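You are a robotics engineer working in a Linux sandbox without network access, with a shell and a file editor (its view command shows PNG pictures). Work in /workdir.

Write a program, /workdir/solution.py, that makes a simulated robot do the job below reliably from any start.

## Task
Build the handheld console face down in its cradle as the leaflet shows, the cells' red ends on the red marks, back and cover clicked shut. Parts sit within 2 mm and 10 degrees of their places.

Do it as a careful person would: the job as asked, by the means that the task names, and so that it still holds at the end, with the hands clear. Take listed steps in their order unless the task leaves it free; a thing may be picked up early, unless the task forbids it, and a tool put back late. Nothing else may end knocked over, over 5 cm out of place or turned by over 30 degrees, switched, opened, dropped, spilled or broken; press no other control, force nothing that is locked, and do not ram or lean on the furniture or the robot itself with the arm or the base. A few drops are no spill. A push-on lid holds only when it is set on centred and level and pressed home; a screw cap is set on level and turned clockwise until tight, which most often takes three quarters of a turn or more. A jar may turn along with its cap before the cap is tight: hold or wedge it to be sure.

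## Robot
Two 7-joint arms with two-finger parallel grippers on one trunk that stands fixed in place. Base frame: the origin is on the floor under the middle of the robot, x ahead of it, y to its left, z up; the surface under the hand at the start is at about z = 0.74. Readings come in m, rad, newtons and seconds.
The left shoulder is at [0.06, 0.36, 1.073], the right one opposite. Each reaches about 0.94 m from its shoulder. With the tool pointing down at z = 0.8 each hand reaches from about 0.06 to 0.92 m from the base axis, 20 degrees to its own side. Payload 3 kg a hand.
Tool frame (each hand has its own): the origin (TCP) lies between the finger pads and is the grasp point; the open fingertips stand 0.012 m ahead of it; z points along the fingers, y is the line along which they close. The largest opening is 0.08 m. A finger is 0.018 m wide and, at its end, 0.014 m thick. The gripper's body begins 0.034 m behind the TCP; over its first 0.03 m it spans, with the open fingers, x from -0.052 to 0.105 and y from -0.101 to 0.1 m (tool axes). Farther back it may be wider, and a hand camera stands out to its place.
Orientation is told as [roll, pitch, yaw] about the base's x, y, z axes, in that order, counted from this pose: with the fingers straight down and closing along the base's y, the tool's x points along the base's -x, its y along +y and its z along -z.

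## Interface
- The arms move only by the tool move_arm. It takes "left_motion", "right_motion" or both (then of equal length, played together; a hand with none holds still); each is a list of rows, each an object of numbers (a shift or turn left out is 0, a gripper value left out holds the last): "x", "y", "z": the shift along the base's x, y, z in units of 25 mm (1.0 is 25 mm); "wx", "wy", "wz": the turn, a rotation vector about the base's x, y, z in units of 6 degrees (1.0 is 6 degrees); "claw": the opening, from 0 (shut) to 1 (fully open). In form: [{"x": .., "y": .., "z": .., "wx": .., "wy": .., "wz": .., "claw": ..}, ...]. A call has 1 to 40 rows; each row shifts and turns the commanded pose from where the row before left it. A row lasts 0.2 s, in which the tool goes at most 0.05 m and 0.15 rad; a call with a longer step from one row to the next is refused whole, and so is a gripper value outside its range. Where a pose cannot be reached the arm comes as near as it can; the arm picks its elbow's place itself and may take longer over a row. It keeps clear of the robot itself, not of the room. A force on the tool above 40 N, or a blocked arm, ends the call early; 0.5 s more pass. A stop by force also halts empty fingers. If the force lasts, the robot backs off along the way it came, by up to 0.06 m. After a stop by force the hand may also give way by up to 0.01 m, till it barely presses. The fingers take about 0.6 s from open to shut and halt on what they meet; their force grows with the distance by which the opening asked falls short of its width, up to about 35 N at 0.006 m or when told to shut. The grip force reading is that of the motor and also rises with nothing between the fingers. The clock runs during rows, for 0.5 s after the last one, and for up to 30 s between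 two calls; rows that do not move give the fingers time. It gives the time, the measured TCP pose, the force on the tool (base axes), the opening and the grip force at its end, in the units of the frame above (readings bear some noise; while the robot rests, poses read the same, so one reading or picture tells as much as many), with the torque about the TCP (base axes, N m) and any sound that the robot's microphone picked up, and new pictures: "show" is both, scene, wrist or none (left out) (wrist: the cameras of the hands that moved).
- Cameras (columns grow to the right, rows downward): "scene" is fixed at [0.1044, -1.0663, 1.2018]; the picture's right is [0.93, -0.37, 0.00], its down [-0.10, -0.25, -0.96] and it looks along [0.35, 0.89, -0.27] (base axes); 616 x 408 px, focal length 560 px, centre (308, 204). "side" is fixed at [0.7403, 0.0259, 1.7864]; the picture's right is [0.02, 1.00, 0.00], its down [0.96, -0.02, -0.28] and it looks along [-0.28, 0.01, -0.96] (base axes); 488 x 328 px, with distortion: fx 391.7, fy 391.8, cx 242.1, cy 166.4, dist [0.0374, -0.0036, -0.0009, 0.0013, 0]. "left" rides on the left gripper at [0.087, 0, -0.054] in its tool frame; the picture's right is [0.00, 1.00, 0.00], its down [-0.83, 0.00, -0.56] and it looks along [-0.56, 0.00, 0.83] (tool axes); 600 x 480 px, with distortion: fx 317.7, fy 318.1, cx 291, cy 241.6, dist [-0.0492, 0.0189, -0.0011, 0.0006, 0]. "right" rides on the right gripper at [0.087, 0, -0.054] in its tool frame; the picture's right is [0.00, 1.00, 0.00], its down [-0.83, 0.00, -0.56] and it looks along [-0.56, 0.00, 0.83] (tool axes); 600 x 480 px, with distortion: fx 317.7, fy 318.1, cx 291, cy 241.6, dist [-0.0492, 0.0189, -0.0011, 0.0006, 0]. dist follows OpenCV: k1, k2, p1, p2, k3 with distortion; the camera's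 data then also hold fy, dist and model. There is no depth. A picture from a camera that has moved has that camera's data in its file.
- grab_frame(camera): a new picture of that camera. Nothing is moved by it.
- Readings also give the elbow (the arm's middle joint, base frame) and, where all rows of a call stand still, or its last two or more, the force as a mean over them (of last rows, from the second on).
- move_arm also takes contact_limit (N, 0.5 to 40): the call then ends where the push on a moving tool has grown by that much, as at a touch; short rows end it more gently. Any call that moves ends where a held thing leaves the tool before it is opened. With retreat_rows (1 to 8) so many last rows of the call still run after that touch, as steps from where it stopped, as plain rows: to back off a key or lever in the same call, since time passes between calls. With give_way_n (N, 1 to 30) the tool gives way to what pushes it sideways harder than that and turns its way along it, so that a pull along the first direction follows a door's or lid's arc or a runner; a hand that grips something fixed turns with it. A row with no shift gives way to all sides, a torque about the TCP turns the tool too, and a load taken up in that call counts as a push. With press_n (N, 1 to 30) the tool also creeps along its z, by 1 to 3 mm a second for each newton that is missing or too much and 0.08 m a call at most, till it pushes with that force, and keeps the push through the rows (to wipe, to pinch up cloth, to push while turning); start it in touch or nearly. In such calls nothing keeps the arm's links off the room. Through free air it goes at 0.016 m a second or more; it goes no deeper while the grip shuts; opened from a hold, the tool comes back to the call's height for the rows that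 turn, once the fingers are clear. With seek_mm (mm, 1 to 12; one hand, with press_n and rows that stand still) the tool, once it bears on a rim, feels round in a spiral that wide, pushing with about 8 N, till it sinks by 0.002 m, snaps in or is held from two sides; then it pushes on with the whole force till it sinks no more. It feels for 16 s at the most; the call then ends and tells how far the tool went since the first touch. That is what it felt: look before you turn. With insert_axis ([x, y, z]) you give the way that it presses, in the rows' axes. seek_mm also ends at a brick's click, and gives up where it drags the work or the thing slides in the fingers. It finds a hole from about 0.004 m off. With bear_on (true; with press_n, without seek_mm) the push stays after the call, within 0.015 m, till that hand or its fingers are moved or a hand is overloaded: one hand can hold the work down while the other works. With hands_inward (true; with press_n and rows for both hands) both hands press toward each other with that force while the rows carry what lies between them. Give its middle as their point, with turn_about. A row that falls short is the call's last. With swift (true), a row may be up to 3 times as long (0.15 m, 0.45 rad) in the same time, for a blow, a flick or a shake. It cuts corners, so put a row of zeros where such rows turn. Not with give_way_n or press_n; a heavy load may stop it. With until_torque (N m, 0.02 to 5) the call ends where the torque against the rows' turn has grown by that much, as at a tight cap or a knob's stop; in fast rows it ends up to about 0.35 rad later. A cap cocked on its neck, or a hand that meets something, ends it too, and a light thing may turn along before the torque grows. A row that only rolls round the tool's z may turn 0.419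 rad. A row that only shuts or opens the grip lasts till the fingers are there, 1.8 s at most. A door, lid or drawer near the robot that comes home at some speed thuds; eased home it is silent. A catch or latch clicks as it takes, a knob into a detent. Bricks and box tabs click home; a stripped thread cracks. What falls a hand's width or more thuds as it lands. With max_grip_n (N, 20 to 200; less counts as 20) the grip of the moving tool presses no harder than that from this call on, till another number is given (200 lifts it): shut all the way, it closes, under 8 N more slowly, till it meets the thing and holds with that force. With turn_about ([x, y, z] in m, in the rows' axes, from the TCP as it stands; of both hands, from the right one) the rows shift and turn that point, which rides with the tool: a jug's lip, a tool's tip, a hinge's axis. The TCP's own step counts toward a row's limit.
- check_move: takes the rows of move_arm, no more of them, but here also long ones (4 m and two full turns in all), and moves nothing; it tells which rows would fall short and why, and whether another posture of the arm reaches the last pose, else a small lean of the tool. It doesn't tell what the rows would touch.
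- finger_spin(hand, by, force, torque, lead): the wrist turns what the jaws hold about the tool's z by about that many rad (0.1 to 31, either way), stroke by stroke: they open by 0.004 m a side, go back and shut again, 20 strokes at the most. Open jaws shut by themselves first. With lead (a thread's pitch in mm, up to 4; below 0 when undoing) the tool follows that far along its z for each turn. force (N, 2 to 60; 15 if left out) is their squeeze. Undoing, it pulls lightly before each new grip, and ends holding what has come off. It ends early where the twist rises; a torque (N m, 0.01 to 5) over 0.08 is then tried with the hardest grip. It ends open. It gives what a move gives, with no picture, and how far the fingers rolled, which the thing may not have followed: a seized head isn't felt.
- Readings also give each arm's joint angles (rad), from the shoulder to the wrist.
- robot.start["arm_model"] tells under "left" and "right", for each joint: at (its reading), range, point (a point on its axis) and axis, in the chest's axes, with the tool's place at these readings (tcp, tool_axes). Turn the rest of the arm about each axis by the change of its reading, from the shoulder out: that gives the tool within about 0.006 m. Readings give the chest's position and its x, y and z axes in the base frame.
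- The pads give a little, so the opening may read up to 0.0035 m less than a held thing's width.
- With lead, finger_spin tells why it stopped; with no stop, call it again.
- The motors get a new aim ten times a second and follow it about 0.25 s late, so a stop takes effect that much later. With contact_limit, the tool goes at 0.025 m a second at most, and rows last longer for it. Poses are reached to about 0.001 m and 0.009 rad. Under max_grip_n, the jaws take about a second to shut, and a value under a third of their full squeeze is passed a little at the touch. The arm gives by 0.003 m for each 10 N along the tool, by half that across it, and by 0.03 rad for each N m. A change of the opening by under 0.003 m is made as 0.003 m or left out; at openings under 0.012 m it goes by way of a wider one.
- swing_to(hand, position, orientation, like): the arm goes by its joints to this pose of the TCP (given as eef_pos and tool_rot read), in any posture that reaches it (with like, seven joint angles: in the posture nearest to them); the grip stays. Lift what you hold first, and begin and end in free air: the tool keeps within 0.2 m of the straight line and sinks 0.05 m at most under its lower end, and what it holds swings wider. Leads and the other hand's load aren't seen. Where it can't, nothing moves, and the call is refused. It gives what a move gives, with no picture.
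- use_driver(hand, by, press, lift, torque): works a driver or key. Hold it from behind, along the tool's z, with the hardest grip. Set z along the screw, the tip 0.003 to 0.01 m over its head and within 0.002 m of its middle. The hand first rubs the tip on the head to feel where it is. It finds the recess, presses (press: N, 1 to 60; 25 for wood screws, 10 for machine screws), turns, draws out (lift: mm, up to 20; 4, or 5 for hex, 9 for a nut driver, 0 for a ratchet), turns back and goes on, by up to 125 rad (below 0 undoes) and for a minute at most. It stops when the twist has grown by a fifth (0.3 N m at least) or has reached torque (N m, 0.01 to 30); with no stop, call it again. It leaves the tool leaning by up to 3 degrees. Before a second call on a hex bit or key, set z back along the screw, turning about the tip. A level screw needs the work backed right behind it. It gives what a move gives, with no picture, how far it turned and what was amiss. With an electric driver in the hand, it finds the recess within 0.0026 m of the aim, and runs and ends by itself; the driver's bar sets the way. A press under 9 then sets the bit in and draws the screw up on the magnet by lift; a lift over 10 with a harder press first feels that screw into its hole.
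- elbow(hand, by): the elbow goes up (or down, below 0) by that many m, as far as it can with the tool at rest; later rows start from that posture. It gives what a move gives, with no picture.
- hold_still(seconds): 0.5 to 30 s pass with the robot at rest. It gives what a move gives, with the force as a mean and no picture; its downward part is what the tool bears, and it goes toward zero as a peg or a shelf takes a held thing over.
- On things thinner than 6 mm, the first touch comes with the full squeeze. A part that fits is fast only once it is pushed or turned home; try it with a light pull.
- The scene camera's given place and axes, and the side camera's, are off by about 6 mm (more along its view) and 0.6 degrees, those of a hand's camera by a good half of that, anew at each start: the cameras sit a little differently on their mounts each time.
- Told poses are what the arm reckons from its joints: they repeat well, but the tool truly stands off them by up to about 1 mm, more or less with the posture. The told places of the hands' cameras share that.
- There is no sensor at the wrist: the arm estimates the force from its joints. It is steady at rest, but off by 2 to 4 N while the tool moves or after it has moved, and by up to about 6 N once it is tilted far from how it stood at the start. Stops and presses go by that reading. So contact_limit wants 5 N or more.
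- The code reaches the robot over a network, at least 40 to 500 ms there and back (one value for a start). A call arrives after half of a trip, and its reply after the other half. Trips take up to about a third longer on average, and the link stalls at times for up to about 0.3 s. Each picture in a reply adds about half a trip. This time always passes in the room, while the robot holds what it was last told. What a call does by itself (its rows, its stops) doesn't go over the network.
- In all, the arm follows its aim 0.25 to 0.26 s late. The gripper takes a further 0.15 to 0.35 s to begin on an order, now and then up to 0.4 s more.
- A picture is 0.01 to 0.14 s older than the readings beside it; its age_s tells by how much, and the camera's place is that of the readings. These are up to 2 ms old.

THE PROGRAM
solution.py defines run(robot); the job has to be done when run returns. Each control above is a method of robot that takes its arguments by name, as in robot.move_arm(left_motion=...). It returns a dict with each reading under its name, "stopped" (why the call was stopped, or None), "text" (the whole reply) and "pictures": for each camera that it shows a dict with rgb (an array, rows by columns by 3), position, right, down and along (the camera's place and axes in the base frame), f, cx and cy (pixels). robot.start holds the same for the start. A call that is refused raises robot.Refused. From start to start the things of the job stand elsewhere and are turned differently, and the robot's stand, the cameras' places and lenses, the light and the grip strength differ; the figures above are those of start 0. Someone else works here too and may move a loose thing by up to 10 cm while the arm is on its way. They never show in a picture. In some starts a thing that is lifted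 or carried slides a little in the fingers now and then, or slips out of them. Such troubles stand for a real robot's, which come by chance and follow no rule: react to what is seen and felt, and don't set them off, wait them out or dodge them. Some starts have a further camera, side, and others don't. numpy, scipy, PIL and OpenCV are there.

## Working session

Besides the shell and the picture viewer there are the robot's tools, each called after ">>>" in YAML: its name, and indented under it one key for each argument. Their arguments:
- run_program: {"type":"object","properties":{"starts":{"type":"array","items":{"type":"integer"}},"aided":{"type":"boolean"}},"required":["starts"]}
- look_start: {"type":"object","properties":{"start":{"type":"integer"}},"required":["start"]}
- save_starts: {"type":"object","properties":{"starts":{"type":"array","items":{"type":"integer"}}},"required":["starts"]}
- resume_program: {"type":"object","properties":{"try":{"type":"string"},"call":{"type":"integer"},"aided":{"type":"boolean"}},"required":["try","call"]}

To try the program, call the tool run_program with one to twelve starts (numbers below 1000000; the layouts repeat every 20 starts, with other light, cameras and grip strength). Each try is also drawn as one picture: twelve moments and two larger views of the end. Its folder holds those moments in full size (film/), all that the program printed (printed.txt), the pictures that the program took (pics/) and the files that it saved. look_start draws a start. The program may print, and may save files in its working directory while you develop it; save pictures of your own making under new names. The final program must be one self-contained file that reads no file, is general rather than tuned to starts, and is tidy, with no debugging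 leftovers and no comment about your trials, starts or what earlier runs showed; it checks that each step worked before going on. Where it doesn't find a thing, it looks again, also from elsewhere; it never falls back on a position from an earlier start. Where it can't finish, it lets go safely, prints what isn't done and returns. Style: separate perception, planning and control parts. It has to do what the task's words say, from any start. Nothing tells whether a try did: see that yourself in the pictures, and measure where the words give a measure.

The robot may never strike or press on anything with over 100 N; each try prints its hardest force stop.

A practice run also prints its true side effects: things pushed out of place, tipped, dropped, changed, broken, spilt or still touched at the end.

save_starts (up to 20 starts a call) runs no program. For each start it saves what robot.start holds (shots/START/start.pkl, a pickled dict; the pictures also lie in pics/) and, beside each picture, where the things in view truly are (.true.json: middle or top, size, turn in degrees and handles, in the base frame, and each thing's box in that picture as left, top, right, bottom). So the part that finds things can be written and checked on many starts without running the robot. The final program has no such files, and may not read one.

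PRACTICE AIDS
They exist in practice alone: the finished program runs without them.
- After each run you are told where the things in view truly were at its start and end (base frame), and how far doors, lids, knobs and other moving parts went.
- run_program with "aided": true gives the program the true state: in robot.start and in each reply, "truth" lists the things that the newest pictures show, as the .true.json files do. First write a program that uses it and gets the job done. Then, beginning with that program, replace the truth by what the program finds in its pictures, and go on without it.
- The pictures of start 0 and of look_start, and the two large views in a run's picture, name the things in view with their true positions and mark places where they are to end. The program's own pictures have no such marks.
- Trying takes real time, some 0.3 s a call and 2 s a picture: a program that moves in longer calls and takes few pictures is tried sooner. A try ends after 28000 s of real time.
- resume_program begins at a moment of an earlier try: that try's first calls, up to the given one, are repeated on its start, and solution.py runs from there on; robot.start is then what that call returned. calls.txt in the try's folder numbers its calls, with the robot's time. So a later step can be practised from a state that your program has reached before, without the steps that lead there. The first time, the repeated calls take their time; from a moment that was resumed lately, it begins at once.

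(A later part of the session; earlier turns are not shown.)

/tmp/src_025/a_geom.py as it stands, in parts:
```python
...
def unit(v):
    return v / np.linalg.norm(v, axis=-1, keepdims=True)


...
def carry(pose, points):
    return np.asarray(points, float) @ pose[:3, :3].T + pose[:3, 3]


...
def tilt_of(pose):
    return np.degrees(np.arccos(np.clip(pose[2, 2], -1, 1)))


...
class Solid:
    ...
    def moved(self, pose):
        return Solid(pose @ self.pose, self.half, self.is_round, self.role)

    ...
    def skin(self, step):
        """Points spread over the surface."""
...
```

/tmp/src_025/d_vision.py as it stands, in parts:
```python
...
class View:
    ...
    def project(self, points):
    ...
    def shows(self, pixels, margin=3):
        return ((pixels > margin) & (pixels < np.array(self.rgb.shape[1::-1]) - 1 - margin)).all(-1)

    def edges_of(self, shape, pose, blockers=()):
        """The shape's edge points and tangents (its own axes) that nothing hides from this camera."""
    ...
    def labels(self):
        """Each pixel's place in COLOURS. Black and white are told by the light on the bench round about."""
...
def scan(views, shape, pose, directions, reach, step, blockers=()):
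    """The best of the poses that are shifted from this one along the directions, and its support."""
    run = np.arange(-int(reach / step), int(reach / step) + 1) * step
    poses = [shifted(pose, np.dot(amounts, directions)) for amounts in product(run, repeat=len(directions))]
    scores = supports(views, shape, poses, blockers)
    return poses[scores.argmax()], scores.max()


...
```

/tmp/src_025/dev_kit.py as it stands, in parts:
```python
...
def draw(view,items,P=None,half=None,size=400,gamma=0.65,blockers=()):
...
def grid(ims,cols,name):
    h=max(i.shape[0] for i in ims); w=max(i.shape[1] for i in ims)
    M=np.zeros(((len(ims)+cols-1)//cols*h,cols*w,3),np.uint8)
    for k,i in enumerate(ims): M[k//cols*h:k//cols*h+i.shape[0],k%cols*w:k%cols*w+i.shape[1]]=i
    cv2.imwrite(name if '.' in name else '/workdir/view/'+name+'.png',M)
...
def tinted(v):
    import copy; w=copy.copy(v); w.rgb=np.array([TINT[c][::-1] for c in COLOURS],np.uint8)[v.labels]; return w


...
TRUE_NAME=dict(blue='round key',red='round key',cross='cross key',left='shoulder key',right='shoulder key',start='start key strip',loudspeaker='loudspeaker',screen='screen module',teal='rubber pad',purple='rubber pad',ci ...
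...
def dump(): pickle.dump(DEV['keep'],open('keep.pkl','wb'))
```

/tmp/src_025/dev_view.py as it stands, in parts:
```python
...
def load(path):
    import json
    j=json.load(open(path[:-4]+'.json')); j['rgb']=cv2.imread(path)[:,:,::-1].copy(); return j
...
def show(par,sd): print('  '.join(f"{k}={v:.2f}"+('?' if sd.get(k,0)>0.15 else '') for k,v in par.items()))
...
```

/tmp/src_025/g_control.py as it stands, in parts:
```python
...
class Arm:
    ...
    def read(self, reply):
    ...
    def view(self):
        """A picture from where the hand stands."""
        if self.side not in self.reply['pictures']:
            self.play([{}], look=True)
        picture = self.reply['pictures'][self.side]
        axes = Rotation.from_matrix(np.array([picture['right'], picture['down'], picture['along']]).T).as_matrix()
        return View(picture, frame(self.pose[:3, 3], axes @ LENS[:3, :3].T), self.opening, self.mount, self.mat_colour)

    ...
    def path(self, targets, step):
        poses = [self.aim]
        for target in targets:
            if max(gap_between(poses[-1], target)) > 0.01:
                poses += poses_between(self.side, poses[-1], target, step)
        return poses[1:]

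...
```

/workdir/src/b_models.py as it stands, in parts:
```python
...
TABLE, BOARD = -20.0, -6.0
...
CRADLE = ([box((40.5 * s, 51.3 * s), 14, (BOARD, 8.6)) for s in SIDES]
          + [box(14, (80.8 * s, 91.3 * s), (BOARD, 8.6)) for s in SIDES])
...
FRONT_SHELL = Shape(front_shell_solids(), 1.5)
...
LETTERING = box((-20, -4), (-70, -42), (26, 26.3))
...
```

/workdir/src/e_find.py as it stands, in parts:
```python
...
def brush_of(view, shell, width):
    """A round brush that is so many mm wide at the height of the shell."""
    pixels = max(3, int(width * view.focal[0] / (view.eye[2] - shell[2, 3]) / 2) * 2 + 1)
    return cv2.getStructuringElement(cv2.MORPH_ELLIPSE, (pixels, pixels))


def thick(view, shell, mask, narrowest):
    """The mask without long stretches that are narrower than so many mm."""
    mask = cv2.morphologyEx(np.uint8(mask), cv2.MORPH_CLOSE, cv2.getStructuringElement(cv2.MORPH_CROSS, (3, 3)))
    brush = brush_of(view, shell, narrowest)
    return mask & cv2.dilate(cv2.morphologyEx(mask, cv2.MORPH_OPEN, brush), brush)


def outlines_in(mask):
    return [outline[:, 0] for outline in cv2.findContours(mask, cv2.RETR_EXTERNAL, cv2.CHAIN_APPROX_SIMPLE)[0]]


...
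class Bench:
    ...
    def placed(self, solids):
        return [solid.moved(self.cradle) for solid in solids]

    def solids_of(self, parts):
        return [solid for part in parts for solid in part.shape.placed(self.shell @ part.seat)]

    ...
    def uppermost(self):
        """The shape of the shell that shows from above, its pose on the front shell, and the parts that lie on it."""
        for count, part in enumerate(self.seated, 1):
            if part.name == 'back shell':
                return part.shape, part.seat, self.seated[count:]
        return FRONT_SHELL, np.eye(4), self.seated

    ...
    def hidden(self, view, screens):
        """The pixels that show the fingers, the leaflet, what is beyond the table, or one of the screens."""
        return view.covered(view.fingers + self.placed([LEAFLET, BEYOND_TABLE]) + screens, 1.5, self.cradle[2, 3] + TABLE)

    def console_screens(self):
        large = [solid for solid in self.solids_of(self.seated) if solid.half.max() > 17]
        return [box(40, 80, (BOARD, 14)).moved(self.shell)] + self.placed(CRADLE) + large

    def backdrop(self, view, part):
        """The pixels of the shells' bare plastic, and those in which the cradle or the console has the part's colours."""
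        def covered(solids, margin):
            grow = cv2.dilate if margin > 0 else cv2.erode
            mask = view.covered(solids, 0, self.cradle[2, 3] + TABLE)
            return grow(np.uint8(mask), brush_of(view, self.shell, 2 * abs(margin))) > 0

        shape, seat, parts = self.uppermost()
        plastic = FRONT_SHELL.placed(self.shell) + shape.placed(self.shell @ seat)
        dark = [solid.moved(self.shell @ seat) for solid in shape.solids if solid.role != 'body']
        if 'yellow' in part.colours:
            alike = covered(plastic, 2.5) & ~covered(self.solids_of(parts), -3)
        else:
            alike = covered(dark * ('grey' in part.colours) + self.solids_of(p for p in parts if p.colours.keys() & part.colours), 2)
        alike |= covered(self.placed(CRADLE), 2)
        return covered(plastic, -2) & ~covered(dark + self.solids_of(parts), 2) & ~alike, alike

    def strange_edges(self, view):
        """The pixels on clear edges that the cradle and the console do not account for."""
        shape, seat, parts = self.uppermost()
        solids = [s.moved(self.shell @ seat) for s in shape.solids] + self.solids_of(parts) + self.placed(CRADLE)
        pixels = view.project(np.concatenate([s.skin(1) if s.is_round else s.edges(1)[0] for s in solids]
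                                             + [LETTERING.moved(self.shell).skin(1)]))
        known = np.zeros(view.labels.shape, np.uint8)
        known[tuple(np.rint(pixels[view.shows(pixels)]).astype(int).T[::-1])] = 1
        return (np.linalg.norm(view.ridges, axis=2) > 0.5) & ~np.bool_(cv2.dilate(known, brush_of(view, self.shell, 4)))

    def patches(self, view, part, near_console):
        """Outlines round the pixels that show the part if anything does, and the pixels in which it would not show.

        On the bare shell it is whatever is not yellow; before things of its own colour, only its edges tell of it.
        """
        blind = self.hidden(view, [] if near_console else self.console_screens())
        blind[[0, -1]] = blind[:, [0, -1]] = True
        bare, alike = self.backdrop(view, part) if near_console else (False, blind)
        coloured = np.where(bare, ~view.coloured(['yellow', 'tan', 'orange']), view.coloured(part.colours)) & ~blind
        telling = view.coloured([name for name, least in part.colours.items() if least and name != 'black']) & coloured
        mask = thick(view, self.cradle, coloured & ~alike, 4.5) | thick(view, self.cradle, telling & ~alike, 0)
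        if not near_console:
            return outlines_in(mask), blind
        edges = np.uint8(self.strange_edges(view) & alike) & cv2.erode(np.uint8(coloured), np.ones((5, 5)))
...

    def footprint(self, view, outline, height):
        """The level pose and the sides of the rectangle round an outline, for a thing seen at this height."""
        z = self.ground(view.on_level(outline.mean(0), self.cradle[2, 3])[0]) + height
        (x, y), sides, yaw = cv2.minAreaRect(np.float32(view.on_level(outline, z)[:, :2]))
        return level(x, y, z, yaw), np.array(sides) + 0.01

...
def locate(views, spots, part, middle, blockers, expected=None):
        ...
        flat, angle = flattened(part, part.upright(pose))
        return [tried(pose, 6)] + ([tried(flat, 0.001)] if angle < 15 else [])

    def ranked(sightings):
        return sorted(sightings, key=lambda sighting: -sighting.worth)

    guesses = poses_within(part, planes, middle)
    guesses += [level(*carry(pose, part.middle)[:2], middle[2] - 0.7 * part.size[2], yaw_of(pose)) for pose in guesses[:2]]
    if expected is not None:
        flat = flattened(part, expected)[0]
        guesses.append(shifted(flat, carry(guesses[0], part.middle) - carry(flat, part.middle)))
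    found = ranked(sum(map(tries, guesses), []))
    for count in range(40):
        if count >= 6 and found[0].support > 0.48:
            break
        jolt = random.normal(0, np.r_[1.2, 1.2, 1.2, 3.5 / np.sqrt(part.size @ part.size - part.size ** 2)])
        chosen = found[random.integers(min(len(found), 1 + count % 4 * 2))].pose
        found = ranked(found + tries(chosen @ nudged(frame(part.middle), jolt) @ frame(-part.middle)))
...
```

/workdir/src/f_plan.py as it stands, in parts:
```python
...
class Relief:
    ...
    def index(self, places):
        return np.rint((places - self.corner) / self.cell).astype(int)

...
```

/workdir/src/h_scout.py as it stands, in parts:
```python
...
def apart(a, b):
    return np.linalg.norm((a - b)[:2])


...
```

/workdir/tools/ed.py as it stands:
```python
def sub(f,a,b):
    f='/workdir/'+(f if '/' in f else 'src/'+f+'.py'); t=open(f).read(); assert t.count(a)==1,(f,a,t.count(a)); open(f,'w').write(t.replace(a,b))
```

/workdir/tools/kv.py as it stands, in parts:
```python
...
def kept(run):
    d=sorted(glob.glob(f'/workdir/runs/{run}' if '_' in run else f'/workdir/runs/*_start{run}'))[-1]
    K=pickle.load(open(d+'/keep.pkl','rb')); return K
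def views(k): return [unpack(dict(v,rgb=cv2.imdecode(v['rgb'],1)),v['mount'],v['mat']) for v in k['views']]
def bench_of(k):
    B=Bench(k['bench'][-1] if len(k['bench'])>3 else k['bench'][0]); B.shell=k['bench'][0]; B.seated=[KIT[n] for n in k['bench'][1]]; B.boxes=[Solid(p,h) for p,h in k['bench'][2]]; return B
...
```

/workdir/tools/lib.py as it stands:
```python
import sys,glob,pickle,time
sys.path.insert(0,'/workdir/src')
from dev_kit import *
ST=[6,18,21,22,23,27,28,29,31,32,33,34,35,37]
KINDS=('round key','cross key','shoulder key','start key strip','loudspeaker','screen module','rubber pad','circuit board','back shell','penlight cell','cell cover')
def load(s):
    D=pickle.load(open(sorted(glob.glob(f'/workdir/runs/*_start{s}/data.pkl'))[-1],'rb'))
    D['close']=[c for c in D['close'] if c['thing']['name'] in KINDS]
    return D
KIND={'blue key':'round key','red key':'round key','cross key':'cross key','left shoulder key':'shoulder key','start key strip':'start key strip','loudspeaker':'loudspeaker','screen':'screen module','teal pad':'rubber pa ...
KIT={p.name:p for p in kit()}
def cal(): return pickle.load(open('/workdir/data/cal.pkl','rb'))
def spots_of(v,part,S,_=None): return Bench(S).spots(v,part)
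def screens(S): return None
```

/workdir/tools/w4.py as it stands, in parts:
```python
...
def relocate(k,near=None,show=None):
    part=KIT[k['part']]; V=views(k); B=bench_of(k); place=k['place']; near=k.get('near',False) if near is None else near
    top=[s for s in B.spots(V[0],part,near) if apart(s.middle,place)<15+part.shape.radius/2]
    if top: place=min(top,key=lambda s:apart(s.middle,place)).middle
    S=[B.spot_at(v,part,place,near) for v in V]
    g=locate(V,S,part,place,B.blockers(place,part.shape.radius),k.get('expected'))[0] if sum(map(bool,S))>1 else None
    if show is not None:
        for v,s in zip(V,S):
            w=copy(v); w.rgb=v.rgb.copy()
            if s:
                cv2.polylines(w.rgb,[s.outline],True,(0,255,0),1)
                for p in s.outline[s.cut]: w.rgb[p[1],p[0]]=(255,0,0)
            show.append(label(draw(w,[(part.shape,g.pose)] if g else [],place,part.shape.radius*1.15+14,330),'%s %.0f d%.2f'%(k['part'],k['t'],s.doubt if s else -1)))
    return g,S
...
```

```bash
cd /workdir; Q=1 python3 tools/lg.py 026 | grep -E "==|DROP|SETB" | sed 's/\[SETBACK dropped\] //g' | cut -c1-620
```

```text
== 026_start48
290.1 CROSS KEY: seen(-190,-113,-12 t51 s0.56 w2.2) restL 51>0 d0.0 SEATL 0>0 d9.0 [DROP [-82. -64.  32.]] SEATL 0>0 d9.0 ok
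418.2 LEFT SHOU: SEATL 0>0 d4.0 [DROP [26. 20. 33.]] seen(-209,96,-10 t180 s0.51 w3.1) restL 24>48 d0.0 seen(-136,-19,-2 t94 s0.57 w2.0) restL 40>30 d0.3 REF[0.28, -0.18, 0.0, -0.0, -0.0, 0.14, 0.33] SEATL 0>0 d4.0 ok
== 026_start49
629.2 TEAL PAD: SEATR 0>0 d6.0 [DROP [ -2. -83.  39.]] seen(-2,-83,13 t29 s0.54 w3.8) restR 29>0 d0.6 SEATR 0>0 d6.0 ok
768.9 PURPLE PA: SEATR 0>0 d6.8 [DROP [ -2. -93.  30.]] seen(-2,-94,6 t46 s0.47 w2.6) restL 46>0 d0.6 SEATL 0>0 d6.8 ok
924.3 CIRCUIT B: SEATL 0>0 d0.0 [DROP [-32. 163.  31.]] seen(-32,164,2 t6 s0.56 w3.5) SEATL 6>0 d0.0 ok
1029.0 BACK SHEL: SEATL 0>0 d0.0 [DROP [ 5. 19. 31.]] seen(7,18,14 t5 s0.52 w4.5) SEATL 5>0 d0.0 CHECK(0.1,-0.2,1.1|-0,-0,-0|0.54) >> stopped in row 9 (left hand): contact >> heard: snap ok
1174.9 NEAR CELL: rescL 0>0 d0.0 tight SEATL 0>0 d5.6 [DROP [-59. -25.  53.]] SEATL 0>0 d5.6 CHECK(0.2,0.3,6.9|0,-3,-0|0.48) >> stopped in row 10 (left hand): contact >> heard: snap ok
1375.1 FAR CELL: SEATL 0>0 d5.6 [DROP [ 9. -0. 48.]] >> stopped in row 8 (left hand): contact >> heard: snap ok
1470.0 COVER: SEATL 0>0 d0.0 [DROP [-60. 110.  53.]] SEATL 0>0 d0.0 >> stopped in row 11 (left hand): contact CHECK(0.0,0.6,1.9|0,-2,-0|0.40) >> stopped in row 9 (left hand): contact >> heard: snap ok
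== 026_start50
329.0 LEFT SHOU: SEATR 0>0 d4.0 [DROP [31.  4. 27.]] [lost from sight at [16.34  5.67 13.  ]] [lost from sight at [28.26 -4.25 13.  ]] seen(-188,-155,-15 t92 s0.52 w2.7) restR 50>30 d0.0 seen(-149,-101,4 t180 s0.52 w2.9) restR 48>30 d0.9 seen(-128,-75,-2 t90 s0.41 w2.2) restR 36>30 d0.0 SEATR 0>0 d4.0 ok
== 026_start51
560.7 START KEY: [lost from sight at [-35.88 224.67   1.  ]] [nothing at [ 140.03 -217.76  -13.  ]] seen(40,-115,-2 t122 s0.14 w-2.1) seen(-183,-286,-18 t71 s0.56 w2.5) restR 11>48 d0.0 SEATR 0>0 d9.5 >> stopped in row 5 (right hand): the held thing left the tool [SETBACK the part did not get where it should] SEATR 0>0 d9.5 ok
728.5 LOUDSPEAK: SEATR 0>0 d5.7 [DROP [-25.  55.  24.]] seen(-47,180,3 t155 s0.20 w-2.1) seen(-142,102,9 t158 s0.18 w-3.6) [nothing at [ 141.51 -218.83  -14.4 ]] seen(-143,173,10 t180 s0.09 w-4.2) [lost from sight at [-43.86 281.59  -0.4 ]] [nothing at [-139.46  177.85   -0.4 ]] seen(-142,103,8 t180 s0.13 w-3.7) [lost from sight at [ -16.02 -262.03   -0.4 ]] seen(-143,191,11 t180 s0.11 w-3.8) seen(-45,183,-2 t42 s0.18 w-2.1) seen(-48,282,-8 t180 s0.00 w-0.2) [nothing at [-44.23 179.66  -0.4 ]] seen(-45,182,4 t180 s0.08 w-2.5) [nothing at [ -16.61 -162.64   -0.4 ]] [nothing at [   3.56 -281.31   -0.4 ]] seen(-143,
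== 026_start52
244.5 CROSS KEY: SEATR 0>0 d9.0 >> stopped in row 4 (right hand): the held thing left the tool [SETBACK the part did not get where it should] seen(-196,1,-18 t15 s0.68 w2.9) restR 15>0 d0.0 SEATR 0>0 d9.0 ok
506.9 RIGHT SHO: seen(-202,-350,-15 t90 s0.56 w4.3) [cannot follow right] restR 30>42 d0.0 [SHORT right [ 511.7 -356.7  800.2] [37.86  2.44 38.29  0.01 -0.08  0.01] -41 [-0.122, 0.445, 0.108, 2.752, -0.01, -0.576, -0.094]] [SHORT right [ 506.7 -357.7  800.7] [33.41  1.69  0.5   0.14  0.21 -0.11] -41 [-0.131, 0.436, 0.11, 2.766, -0.021, -0.574, -0.089]] [SHORT right [ 504.3 -357.8  798.6] [31.01  1.59 41.12 -0.05  0.72 -0.08] -41 [-0.171, 0.442, 0.161, 2.768, 0.024, -0.572, -0.134]] [SETBACK the fingers met something on their way down] seen(-213,-352,-15 t90 s0.48 w2.5) restR 24>48 d0.0 SEATR 0>0 d0.0 ok
645.8 START KEY: SEATR 0>0 d9.5 [DROP [-68. -32.  32.]] restR 6>6 d0.0 SEATR 0>0 d9.5 ok
774.1 LOUDSPEAK: SEATR 0>0 d5.7 [DROP [  29. -387.   14.]] SEATR 0>0 d5.7 ok
864.4 SCREEN: SEATR 0>0 d3.1 [DROP [ 14. -19.  32.]] seen(10,-19,9 t8 s0.69 w3.5) SEATR 8>0 d3.1 ok
968.4 TEAL PAD: SEATR 0>0 d6.0 [DROP [ -3. -74.  29.]] seen(-3,-74,17 t34 s0.49 w3.1) restR 34>0 d0.6 SEATR 0>0 d6.0 ok
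1117.4 PURPLE PA: SEATR 0>0 d6.8 [DROP [  3. -54.  30.]] [SETBACK dropped]
1168.3 CIRCUIT B: SEATL 0>0 d0.0 [DROP [-18.  96.  30.]] seen(-18,96,12 t15 s0.63 w4.2) SEATL 15>0 d0.0 ok
1285.1 BACK SHEL: SEATL 0>0 d0.0 [DROP [ 38. 123.  32.]] seen(38,122,7 t12 s0.57 w4.6) SEATL 12>0 d0.0 >> stopped in row 5 (left hand): the held thing left the tool [SETBACK the part did not get where it should] seen(38,122,7 t12 s0.57 w4.5) SEATL 12>0 d0.0 CHECK(-0.4,-0.0,1.0|0,-0,0|0.51) >> heard: snap CHECK(0.1,-0.4,-1.5|0,0,0|0.52)
1486.7 NEAR CELL: SEATL 0>0 d5.6 [SHORT left [681.48  -4.11 816.4 ] [ 2.68  3.88  0.12  0.03  0.25 -0.47] -104 [-0.056, 1.079, 0.82, 1.398, -0.848, 1.04, -2.203]] [DROP [-6.  4. 39.]] seen(-8,1,33 t9 s0.48 w3.2) >> stopped in row 12 (left hand): contact CHECK(0.0,0.1,4.0|0,0,0|0.48) >> stopped in row 8 (left hand): contact >> heard: snap ok
1613.9 FAR CELL: SEATL 0>0 d5.6 [DROP [-57.  39.  57.]] restL 0>0 d0.0 SEATL 0>0 d5.6 CHECK(-0.1,0.3,6.5|-0,0,1|0.49) >> stopped in row 11 (left hand): contact >> heard: snap ok
1784.5 COVER: seen(-195,174,-10 t16 s0.59 w2.4) restR 16>0 d0.0 SEATR 0>0 d0.0 [DROP [-65.  -4.  52.]] seen(-60,-10,2 t21 s0.57 w0.5) SEATR 21>0 d0.0 CHECK(-0.1,0.1,1.4|-0,-0,0|0.43) >> heard: snap ok
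== 026_start53
156.0 BLUE KEY: [lost from sight at [ -66.69 -326.14    1.  ]] restR 0>0 d0.0 >> stopped in row 8 (right hand): the held thing left the tool [SETBACK the part did not get where it should] SEATL 0>0 d8.1 ok
1305.6 CIRCUIT B: SEATL 0>0 d0.0 [DROP [-10.  48.  32.]] seen(-10,48,19 t10 s0.62 w4.1) SEATL 10>0 d0.0 ok
1412.3 BACK SHEL: SEATL 0>0 d0.0 [DROP [13. 58. 31.]] seen(13,57,11 t11 s0.55 w4.8) SEATL 11>0 d0.0 CHECK(0.4,0.3,1.1|-0,-0,0|0.53) >> stopped in row 9 (left hand): contact >> heard: snap ok
1574.7 NEAR CELL: SEATL 0>0 d5.6 [SHORT left [727.95  98.32 824.9 ] [ 3.43  2.78  0.26  0.09 -0.06  0.27] -108 [0.033, 0.885, 0.433, 1.464, -0.438, 0.885, -2.436]] [DROP [-10.   9.  47.]] seen(3,15,34 t16 s0.50 w3.0) rescL 2>2 d0.0 tight SEATL 0>0 d5.6 CHECK(0.1,0.2,6.7|0,0,0|0.50) >> stopped in row 10 (left hand): contact >> heard: snap ok
1793.1 FAR CELL: SEATL 0>0 d5.6 >> heard: thud, thud [DROP [-24.  20.  57.]] seen(72,-189,-10 t0 s0.04 w0.3) [nothing at [-230.71  -17.87  -10.43]] seen(-40,471,-21 t25 s0.22 w-1.9) [nothing at [-233.36 -220.42  -10.43]] [nothing at [-235.22  130.31  -10.43]] [nothing at [ 80.59 221.94   3.57]] [nothing at [-233.66  -89.2   -10.43]] [nothing at [-0.12 -0.65 11.78]] seen(71,-189,-16 t0 s0.03 w0.4) seen(-48,474,-21 t0 s0.14 w-2.1) [nothing at [-236.32  127.12  -10.43]] [nothing at [-233.49 -221.01  -10.43]] [nothing at [-232.45   51.6   -10.43]] [nothing at [-0.12 -0.65 11.78]] seen(68,-188,-16 t0 s0.05 w0.2) [noth
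== 026_start54
357.7 RIGHT SHO: restR 0>0 d0.0 seen(-110,-89,-6 t0 s0.39 w1.9) restL 0>0 d0.0 >> stopped in row 19 (left hand): the held thing left the tool [SETBACK the part did not get where it should] SEATL 0>0 d0.0 ok
592.1 LOUDSPEAK: SEATR 0>0 d5.7 [DROP [  2. -17.  53.]] SEATR 0>0 d5.7 ok
698.5 SCREEN: SEATR 0>0 d3.1 [DROP [  60. -162.   32.]] seen(60,-161,0 t10 s0.62 w3.8) rescR 10>10 d0.0 tight SEATR 0>0 d3.1 REF[0.97, 0.07, 0.02, 0.0, 0.01, -0.02, 0.33] ok
846.9 TEAL PAD: SEATR 0>0 d6.0 [DROP [  -5. -113.   31.]] SEATR 0>0 d6.0 ok
961.5 PURPLE PA: SEATR 0>0 d6.8 [DROP [  5. -54.  21.]] [SETBACK dropped]
1014.8 CIRCUIT B: SEATL 0>0 d0.0 [DROP [-13.  67.  31.]] SEATL 3>0 d0.0 ok
1130.6 BACK SHEL: SEATL 0>0 d0.0 [DROP [ 31. 177.  31.]] SEATL 0>0 d0.0 CHECK(-0.5,-0.6,1.5|0,0,0|0.51) >> stopped in row 9 (left hand): contact >> heard: snap CHECK(0.6,0.8,-1.1|0,-0,0|0.48)
1275.4 NEAR CELL: SEATL 0>0 d5.6 [DROP [-72.  88.  48.]] rescL 6>6 d0.0 tight SEATL 0>0 d5.6 CHECK(0.2,0.2,7.0|0,-3,-0|0.50) >> stopped in row 9 (left hand): contact >> heard: snap ok
1465.2 FAR CELL: SEATL 0>0 d5.6 [DROP [-16.  15.  57.]] >> heard: thud seen(70,-193,-18 t0 s0.13 w0.5) [nothing at [-231.15   46.66  -10.43]] seen(-39,471,-18 t27 s0.22 w-1.7) [nothing at [-46.37 468.65 -10.43]] [nothing at [-232.17   -6.69  -10.43]] [nothing at [  70.68 -213.1     3.57]] seen(69,-190,-16 t0 s0.02 w0.4) seen(46,-52,-1 t57 s0.07 w-1.8) [nothing at [  69.17 -191.4     3.57]] [nothing at [-44.03 471.93 -10.43]] seen(-43,470,-27 t23 s0.15 w-2.2) seen(65,-189,-16 t0 s0.01 w0.3) [nothing at [ 1.12 -0.55 12.  ]] [nothing at [  69.34 -191.48    3.57]] seen(-43,470,-27 t23 s0.15 w-2.2) [nothing at [-44.93
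== 026_start55
751.3 RIGHT SHO: SEATL 0>0 d0.0 HOVER[3.94, 0.05, 5.1, -0.03, 0.1, -0.13, 0.33] [SETBACK the part has slid in the fingers] SEATL 0>0 d0.0 >> stopped in row 11 (left hand): the held thing left the tool [SETBACK the part did not get where it should] SEATL 0>0 d0.0 REF[-0.26, 0.11, -0.0, -0.0, -0.0, 0.3, 0.34] ok
1248.1 CIRCUIT B: SEATR 0>0 d0.0 [DROP [-32. 162.  31.]] SEATR 4>0 d0.0 REF[-0.33, 0.58, 0.02, -0.0, -0.0, 0.07, 0.34] LIFT[-0.0, 0.05, -0.03, 0.11, -0.17, 0.07, 0.21] HOVER[0.42, -0.34, 0.75, 0.28, 0.39, 0.26, 0.24] [SETBACK the part has slid in the fingers] seen(-32,166,1 t6 s0.52 w3.2) SEATR 6>0 d0.0 CHECK(0.1,-0.6,1.6|0,-1,-0|0.48) ok
1429.3 BACK SHEL: SEATL 0>0 d0.0 [DROP [22. 86. 32.]] seen(21,86,10 t10 s0.51 w4.3) SEATL 10>0 d0.0 SHELL[-0.19, -1.63, 0.6, -0.0, -0.04, -0.68, 0.48] ok >> heard: snap ok
1600.4 NEAR CELL: SEATL 0>0 d5.6 [DROP [-23.  25.  48.]] rescL 0>0 d0.0 tight SEATL 0>0 d5.6 HOVER[1.3, -0.25, 1.85, 1.0, 0.27, -0.2, 0.54] >> stopped in row 11 (left hand): contact [SETBACK the part has slid in the fingers] SEATL 1>0 d5.6 CHECK(-0.4,0.4,7.1|-0,-1,0|0.47) >> stopped in row 9 (left hand): contact >> heard: snap ok
1877.5 FAR CELL: seen(-43,470,-23 t20 s0.18 w-1.9) [nothing at [-45.23 508.8  -10.43]] seen(70,-190,-16 t0 s0.09 w0.4) [nothing at [ 89.75 228.39   3.57]] restR 0>0 d0.0 tight SEATR 0>0 d5.6 [DROP [-54.  -9.  53.]] rescR 6>6 d0.0 tight SEATR 0>0 d5.6 CHECK(-0.2,0.5,7.1|1,1,0|0.37) >> stopped in row 9 (right hand): contact >> heard: snap ok
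2197.3 COVER: [SHORT right [385.9 356.3 845.4] [-16.09   7.61   9.48  -5.21 -15.03   0.08] 51 [1.073, 1.084, 0.18, 0.962, -0.332, 1.114, -1.487]] SEATL 0>0 d0.0 [DROP [-4. 17. 52.]] seen(-5,22,35 t14 s0.48 w1.1) SEATL 14>0 d0.0 CHECK(0.2,0.2,1.3|-0,1,-0|0.44) >> heard: snap ok
```

```bash
cd /workdir; grep -A14 DROP runs/026_start48/log.txt | tail -22 | cut -c1-170;  grep -A8 DROP runs/026_start50/log.txt | cut -c1-170; cd tools; export OMP_NUM_THREADS=1; python3 w4.py 026_start50 shoulder 340:420
```

```text
 401.4    hover [-0.04  0.06 -0.06 -0.11 -0.23  1.3 ] 0.52 26.5
 405.4    settle 3 [ 0.12  0.05 -0.33] [ 0.29  0.02 -0.16]
 406.3    hover [-0.24  0.1   0.06 -0.17 -0.34  1.17] 0.54 26.5
 406.3    down [ 0.03 -0.05  9.14  0.29  0.02 -0.16] [0.1 0.3 1.9] entry 9.5 drop 9.5
 418.2    shell [-0.1   0.09  0.07  0.09  0.03  0.11] 0.56
 418.2   CHECK [ 0.37  0.36 -0.1 ] [ 0.2  0.2 -0.3] 0.67 TRUE [0.4 0.5 0.5] tilt 0
--
 463.9   DROP [26. 20. 33.]
 463.9   SETBACK dropped
 484.9   seen left [-209.1   96.2   -9.8] tilt 180 doubt 0.21 sup 0.51 worth 3.11 n4 TRUE [0.8 0.5 0.2] tilt 180
 484.9   plan restage left w 31 open 40 lean 24>48 yaw -172>180 drop 0.0 tcp [-7.8  0.  -5.7]  
 499.6    refined [ 0.64  0.34  0.01  0.   -0.    0.05] 0.42
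 504.4    settle 0 [-0.24  0.59  0.02] [-0.05  0.    0.05]
 506.3    gripped 30.0 of 31.0 17.8
 507.9    lifted [-0.01  0.18 -1.9   0.11  0.06 -0.13] 0.39 30.0
 515.0    down [ 0.79 -0.1   1.31  0.02 -0.07  0.01] [-1.2 -1.4  5.2] entry 0.5 drop 0.3
 526.4   seen left [-136.5  -19.2   -1.6] tilt 94 doubt 0.07 sup 0.57 worth 1.98 n3 TRUE [ 0.9 -0.4  0.6] tilt 90
 526.4   plan restage left w 31 open 40 lean 40>30 yaw 0>0 drop 0.3 tcp [-12.9   0.    8.5]  
 538.8    refined [ 0.28 -0.18  0.   -0.   -0.    0.14] 0.33
 542.1    settle 0 [-0.18  0.16 -0.2 ] [-0.11  0.14  0.2 ]
 544.0    gripped 30.4 of 31.0 18.9
 545.6    lifted [ 0.   -0.01 -0.83  0.26  0.04 -0.2 ] 0.33 30.4
 380.3   DROP [31.  4. 27.]
 380.3   SETBACK dropped
 397.7   lost from sight at [16.34  5.67 13.  ]
 416.4   lost from sight at [28.26 -4.25 13.  ]
 427.2   seen right [-187.5 -154.6  -15.4] tilt 92 doubt 0.17 sup 0.52 worth 2.67 n3 TRUE [-1.1  0.  -0.7] tilt 90
 427.2   plan restage right w 26 open 30 lean 50>30 yaw 179>120 drop 0.0 tcp [15.1 -0.  11.3]  
 443.2    refined [-0.36 -0.04  0.   -0.    0.    0.16] 0.46
 448.0    settle 0 [-0.09  0.76  0.22] [ 0.03 -0.19 -0.2 ]
 449.9    gripped 25.2 of 26.0 17.9
seen left shoulder key 342 [np.float64(0.19), np.float64(0.39), np.float64(0.44)] ('sup 0.55 worth 2.70 tilt 0', np.float64(0.0), 'TRUE [-0.3  0.5 -0.1] tilt 0') 2.2s
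lost left shoulder key 398 [np.float64(1.25), None, None, None] None 2.7s
lost left shoulder key 416 [np.float64(0.46), None, None, None] None 2.6s
```

View /workdir/view/kv.png

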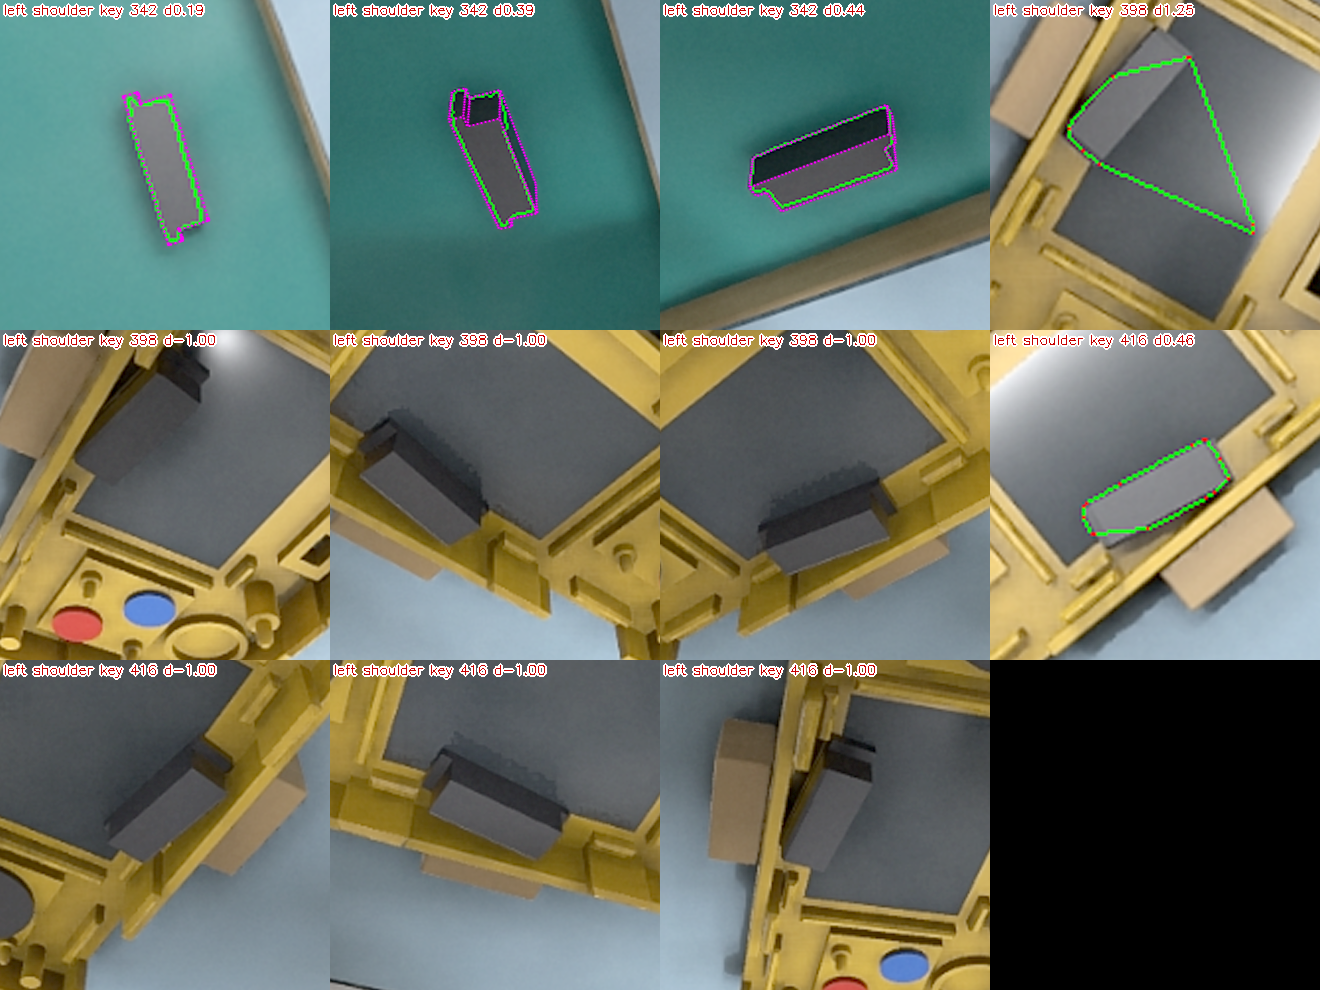

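```bash
cd /workdir; grep -A30 "RIGHT SH" runs/026_start48/log.txt | cut -c1-150 | head -24; grep -A30 "RIGHT SH" runs/026_start50/log.txt | cut -c1-150 | head -24
```

```text
 601.9 RIGHT SHOULDER KEY
 615.3   seen left [-145.1  184.     6.4] tilt 49 doubt 0.76 sup 0.34 worth -0.76 n3 TRUE [ 181.2 -129.8   -1.5] tilt 0
 628.5   seen left [-143.9   93.6    5. ] tilt 39 doubt 0.76 sup 0.21 worth -1.74 n3 TRUE [157.6 -90.4  -0.6] tilt 0
 635.9   nothing at [-26.32 227.46   1.  ]
 646.9   nothing at [  84.79 -333.39    1.  ]
 695.5   lost from sight at [  70.19 -222.68    1.  ]
 712.8   seen right [-144.9  180.4   12.8] tilt 132 doubt 0.73 sup 0.38 worth -0.35 n5 TRUE [ 181.  -125.9   -1.2] tilt 0
 732.6   seen right [-145.2   90.3   12.8] tilt 131 doubt 0.75 sup 0.38 worth -0.29 n5 TRUE [158.  -85.9  -1.2] tilt 0
 757.8   lost from sight at [   4.34 -281.44    1.  ]
 808.4   seen left [-144.6  180.8    5.9] tilt 49 doubt 0.72 sup 0.32 worth -1.17 n6 TRUE [ 180.6 -126.4   -1. ] tilt 0
 833.9   lost from sight at [44.72 55.13  1.  ]
 843.1   nothing at [  84.12 -333.98    1.  ]
 867.2   seen left [-138.6   93.3    9.6] tilt 90 doubt 0.73 sup 0.20 worth -1.59 n6 TRUE [160.2 -88.9  -1.3] tilt 0
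 627.5 RIGHT SHOULDER KEY
 647.0   lost from sight at [  85.06 -170.74    1.  ]
 658.5   seen right [ 127.8 -374.4  -38.1] tilt 97 doubt 0.96 sup 0.15 worth -2.21 n3 TRUE [-94.9 368.5  46. ] tilt 90
 674.0   seen right [-145.3  179.8   12.8] tilt 130 doubt 0.71 sup 0.38 worth -0.12 n3 TRUE [ 180.4 -125.6   -1.8] tilt 0
 687.6   seen right [-137.5   89.9    6.3] tilt 40 doubt 0.73 sup 0.32 worth -0.73 n3 TRUE [179.5 -35.5  -2.1] tilt 0
 723.4   nothing at [ -67.71 -124.01    1.  ]
 741.0   lost from sight at [43.98 53.61  1.  ]
 759.1   seen left [-145.6  183.8    9.8] tilt 90 doubt 0.74 sup 0.20 worth -1.77 n5 TRUE [ 179.5 -129.6   -2. ] tilt 0
 781.1   seen left [-137.6   93.2   14.3] tilt 137 doubt 0.75 sup 0.29 worth -1.28 n5 TRUE [179.9 -38.9  -2.8] tilt 0
 841.0   seen right [  53.4 -160.7   28.7] tilt 30 doubt 1.14 sup 0.03 worth -3.21 n6 TRUE [-27.3 156.2 -26. ] tilt 90
 877.5   lost from sight at [44.69 55.16  1.  ]
 898.6   seen right [-144.5  179.8    6.2] tilt 48 doubt 0.73 sup 0.30 worth -1.01 n6 TRUE [ 179.7 -125.6   -1.7] tilt 0
 925.0   seen right [-144.7   92.6   13.5] tilt 136 doubt 0.73 sup 0.33 worth -0.92 n6 TRUE [180.1 -38.3  -2. ] tilt 0
```

```bash
cd /workdir/tools; cat > w9.py <<'E'
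# masks of the in-console search: w9.py RUN tags part t0:t1
from kv import *
ims=[]; rng=[float(x) for x in sys.argv[4].split(':')]
for k in kept(sys.argv[1]):
    if k['tag'] in sys.argv[2].split(',') and sys.argv[3] in k.get('part','') and rng[0]<=k['t']<=rng[1]:
        part=KIT[k['part']]; B=bench_of(k); place=k['place'] if len(sys.argv)<6 else carry(B.shell,eval(sys.argv[5]))
        for v in views(k)[:4]:
            bare,alike=B.backdrop(v,part); w=copy(v); w.rgb=v.rgb.copy(); r=np.linalg.norm(v.ridges,axis=2)
            w.rgb=np.uint8(np.clip(r,0,1)[...,None]*np.array([200,200,200])); w.rgb[alike,2]=120; w.rgb[bare,0]=120; w.rgb[B.strange_edges(v)]=(255,255,0)
            for o in B.patches(v,part,True)[0]: cv2.polylines(w.rgb,[o],True,(0,255,0),1)
            ims+=[draw(v,[],place,42,330),draw(tinted(v),[],place,42,330,1),draw(w,[],place,42,330,1)]
n=len(ims)//3; ims=ims[:12]; n=len(ims)//3
grid(ims[0::3]+ims[1::3]+ims[2::3],n,'kv')
E
export OMP_NUM_THREADS=1; python3 w9.py 026_start50 lost shoulder 410:420
```

```text
(no output)
```

View /workdir/view/kv.png

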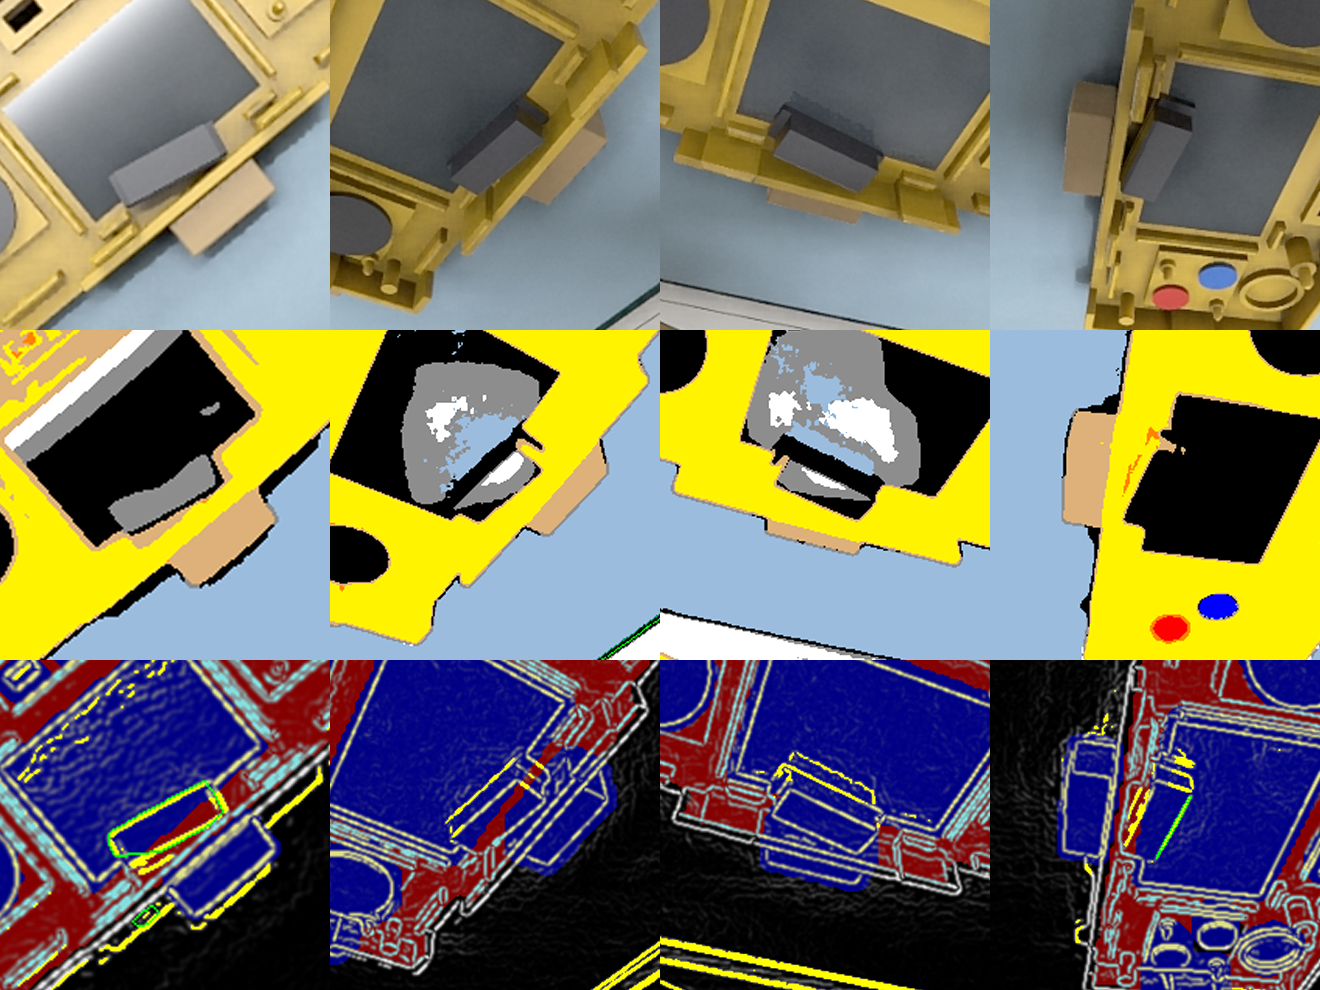

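```bash
cd /workdir; cat > tools/w10.py <<'E'
# regression of all near-console sightings: w10.py [run prefix...]
from w4 import *
from multiprocessing import Pool
import os
F='/workdir/data/near.pkl'
if len(sys.argv)>1 and sys.argv[1]=='gather':
    D=[]
    for d in sorted(glob.glob('/workdir/runs/02[4-9]*')+glob.glob('/workdir/runs/0[3-9]*')):
        for k in kept(d.split('/')[-1]):
            if k['tag'] in('seen','lost') and k.get('near') and k['truth']:
                part=KIT[k['part']]; T=[t for t in k['truth'] if t['name']==TRUE_NAME[part.name.split()[0]] and apart(1000*np.array(t['centre']),k['place'])<12+part.shape.radius/2]
                if T and not any(o['run']==d.split('/')[-1] and o['part']==k['part'] and o['truth'][0]['centre']==T[0]['centre'] and n>0 for n,o in enumerate([o for o in D if o['run']==d.split('/')[-1] and o['part']==k['part']])): D.append(dict(k,run=d.split('/')[-1],truth=T))
    pickle.dump(D,open(F,'wb')); print(len(D)); sys.exit()
D=pickle.load(open(F,'rb'))
def one(i):
    k=D[i]; part=KIT[k['part']]; t0=time.time(); g,S=relocate(k,True); T=k['truth'][0]; t=T.get('tilt') or 0
    return i,sum(map(bool,S)),g and (tilt_of(g.pose),t,g.support,g.worth,np.linalg.norm(carry(g.pose,part.middle)-1000*np.array(T['centre'])),time.time()-t0)
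I=[i for i,k in enumerate(D) if eval(sys.argv[1] if len(sys.argv)>1 else '1',dict(k=k,i=i,n=k['part']))]
with Pool(2) as p: R=p.map(one,I,1)
bad=0
for i,n,r in R:
    if r is None or abs(r[0]-r[1])>8 and 'cell' not in D[i]['part'] or r[2]+.1*r[3]<0.47 or r[4]>2.8: bad+=1; print(i,D[i]['run'],D[i]['part'],round(D[i]['t']),n,r and np.round(r,2))
print(len(R),'bad',bad,np.mean([r for _,_,r in R if r],0))
E
cd tools; export OMP_NUM_THREADS=1; python3 w10.py gather; timeout 560 python3 w10.py
```

```text
Traceback (most recent call last):
  File "/workdir/tools/w10.py", line 9, in <module>
    for k in kept(d.split('/')[-1]):
             ~~~~^^^^^^^^^^^^^^^^^^
  File "/workdir/tools/kv.py", line 5, in kept
    K=pickle.load(open(d+'/keep.pkl','rb')); return K
                  ~~~~^^^^^^^^^^^^^^^^^^^^
FileNotFoundError: [Errno 2] No such file or directory: '/workdir/runs/024_start31/keep.pkl'
Traceback (most recent call last):
  File "/workdir/tools/w10.py", line 14, in <module>
    D=pickle.load(open(F,'rb'))
                  ~~~~^^^^^^^^
FileNotFoundError: [Errno 2] No such file or directory: '/workdir/data/near.pkl'
```

```bash
cd /workdir/tools; sed -i "s|        for k in kept(d.split('/')\[-1\]):|        for k in kept(d.split('/')[-1]) if os.path.exists(d+'/keep.pkl') else []:|" w10.py; export OMP_NUM_THREADS=1; python3 w10.py gather; timeout 560 python3 w10.py; df -h /workdir | tail -1
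```

```text
55
25 026_start49 far cell 1432 4 [  0.   160.     0.46   3.49  18.87   7.72]
27 026_start50 left shoulder key 398 1 None
28 026_start50 left shoulder key 416 1 None
55 bad 3 [30.83 48.28  0.54  3.73  1.14  7.85]
/dev/vda        252G   14G   68G  17% /
```

```bash
cd /workdir; cat > /tmp/e4.py <<'E'
import sys; sys.path.insert(0,'/workdir/tools')
from ed import sub
old=open('/workdir/src/e_find.py').read()
a=old.index("    def backdrop(self"); b=old.index("    def footprint(self")
new='''    def backdrop(self, view, part):
        """The pixels of the shells, and those in which the cradle or the console has the part's colours."""
        def covered(solids, margin):
            grow = cv2.dilate if margin > 0 else cv2.erode
            mask = view.covered(solids, 0, self.cradle[2, 3] + TABLE)
            return grow(np.uint8(mask), brush_of(view, self.shell, 2 * abs(margin))) > 0

        shape, seat, parts = self.uppermost()
        plastic = FRONT_SHELL.placed(self.shell) + shape.placed(self.shell @ seat)
        dark = [solid.moved(self.shell @ seat) for solid in shape.solids if solid.role != 'body']
        like = [other for other in parts if other.colours.keys() & part.colours]
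        if 'yellow' in part.colours:
            shells, alike = np.False_, covered(plastic, 2.5) & ~covered(self.solids_of(parts), -3)
        else:
            unlike = dark * ('grey' not in part.colours) + self.solids_of(other for other in parts if other not in like)
            shells = covered(plastic, -2) & ~covered(unlike, 2)
            alike = covered(dark * ('grey' in part.colours) + self.solids_of(like), 1.5)
        return shells, alike | covered(self.placed(CRADLE), 2) & ~shells

    def strange_edges(self, view):
        """The pixels on clear edges that the cradle and the console do not account for."""
        shape, seat, parts = self.uppermost()
        solids = [s for s in self.solids_of(parts) + self.placed(CRADLE) + [LETTERING.moved(self.shell)] * (shape is not FRONT_SHELL)]
        points = [carry(self.shell @ seat, view.edges_of(shape, self.shell @ seat)[0])]
        pixels = view.project(np.concatenate(points + [s.skin(1) if s.is_round or s.half[2] < 0.5 else s.edges(1)[0] for s in solids]))
        known = np.zeros(view.labels.shape, np.uint8)
        known[tuple(np.rint(pixels[view.shows(pixels)]).astype(int).T[::-1])] = 1
        return (np.linalg.norm(view.ridges, axis=2) > 0.45) & ~np.bool_(cv2.dilate(known, brush_of(view, self.shell, 3.5)))

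    def patches(self, view, part, near_console):
        """Outlines round the pixels that show the part if anything does, and the pixels in which it would not show.

        On the shells it is whatever is not yellow; before things of its own colour, only its edges tell of it.
        """
        blind = self.hidden(view, [] if near_console else self.console_screens())
        blind[[0, -1]] = blind[:, [0, -1]] = True
        shells, alike = self.backdrop(view, part) if near_console else (False, blind)
        coloured = np.where(shells, ~view.coloured(['yellow', 'tan', 'orange']), view.coloured(part.colours)) & ~blind
        telling = view.coloured([name for name, least in part.colours.items() if least and name != 'black']) & coloured
        mask = thick(view, self.cradle, coloured & ~alike, 4.5) | thick(view, self.cradle, telling & ~alike, 0)
        if not near_console:
            return outlines_in(mask), blind
        edges = np.uint8(self.strange_edges(view) & alike) & cv2.erode(np.uint8(coloured), np.ones((5, 5)))
        for outline in outlines_in(edges):
            if np.ptp(outline, axis=0).max() >= len(brush_of(view, self.shell, 5)):
                cv2.polylines(mask, [outline], True, 1)
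        joined = coloured & (alike | shells) & np.bool_(cv2.dilate(mask, brush_of(view, self.shell, part.shape.radius)))
        groups = cv2.connectedComponents(mask | np.uint8(joined))[1] * mask
        return [cv2.convexHull(cv2.findNonZero(np.uint8(groups == k)))[:, 0] for k in np.unique(groups)[1:]], blind | alike

'''
sub('e_find',old[a:b],new)
sub('e_find',"solids = [s for s in self.solids_of(parts) + self.placed(CRADLE) + [LETTERING.moved(self.shell)] * (shape is not FRONT_SHELL)]","solids = self.solids_of(parts) + self.placed(CRADLE) + [LETTERING.moved(self.shell)] * (shape is not FRONT_SHELL)")
sub('e_find','''    if expected is not None:
        flat =''','''    if not all(spots):
        sight = unit(views[0].eye - middle)
        guesses = [scan(views, part.shape, pose, [sight], 12, 0.7, blockers)[0] for pose in guesses] + guesses
    if expected is not None:
        flat =''')
sub('tools/w4.py',"if sum(map(bool,S))>1 else None","if sum(map(bool,S))>0 else None")
sub('tools/w9.py',"bare,alike=","bare,alike=")
E
python3 /tmp/e4.py; cd tools; export OMP_NUM_THREADS=1; python3 w9.py 026_start50 lost shoulder 410:420; timeout 560 python3 w10.py
```

```text
25 026_start49 far cell 1432 4 [  0.   160.     0.46   3.57  18.86   8.02]
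38 026_start52 cover 1881 4 [38.87 21.    0.07 -3.97 25.65 11.68]
54 026_start55 cover 2293 4 [ 0.   14.    0.1  -3.08 19.25 16.81]
55 bad 3 [33.03 49.8   0.52  3.49  1.9   7.81]
```

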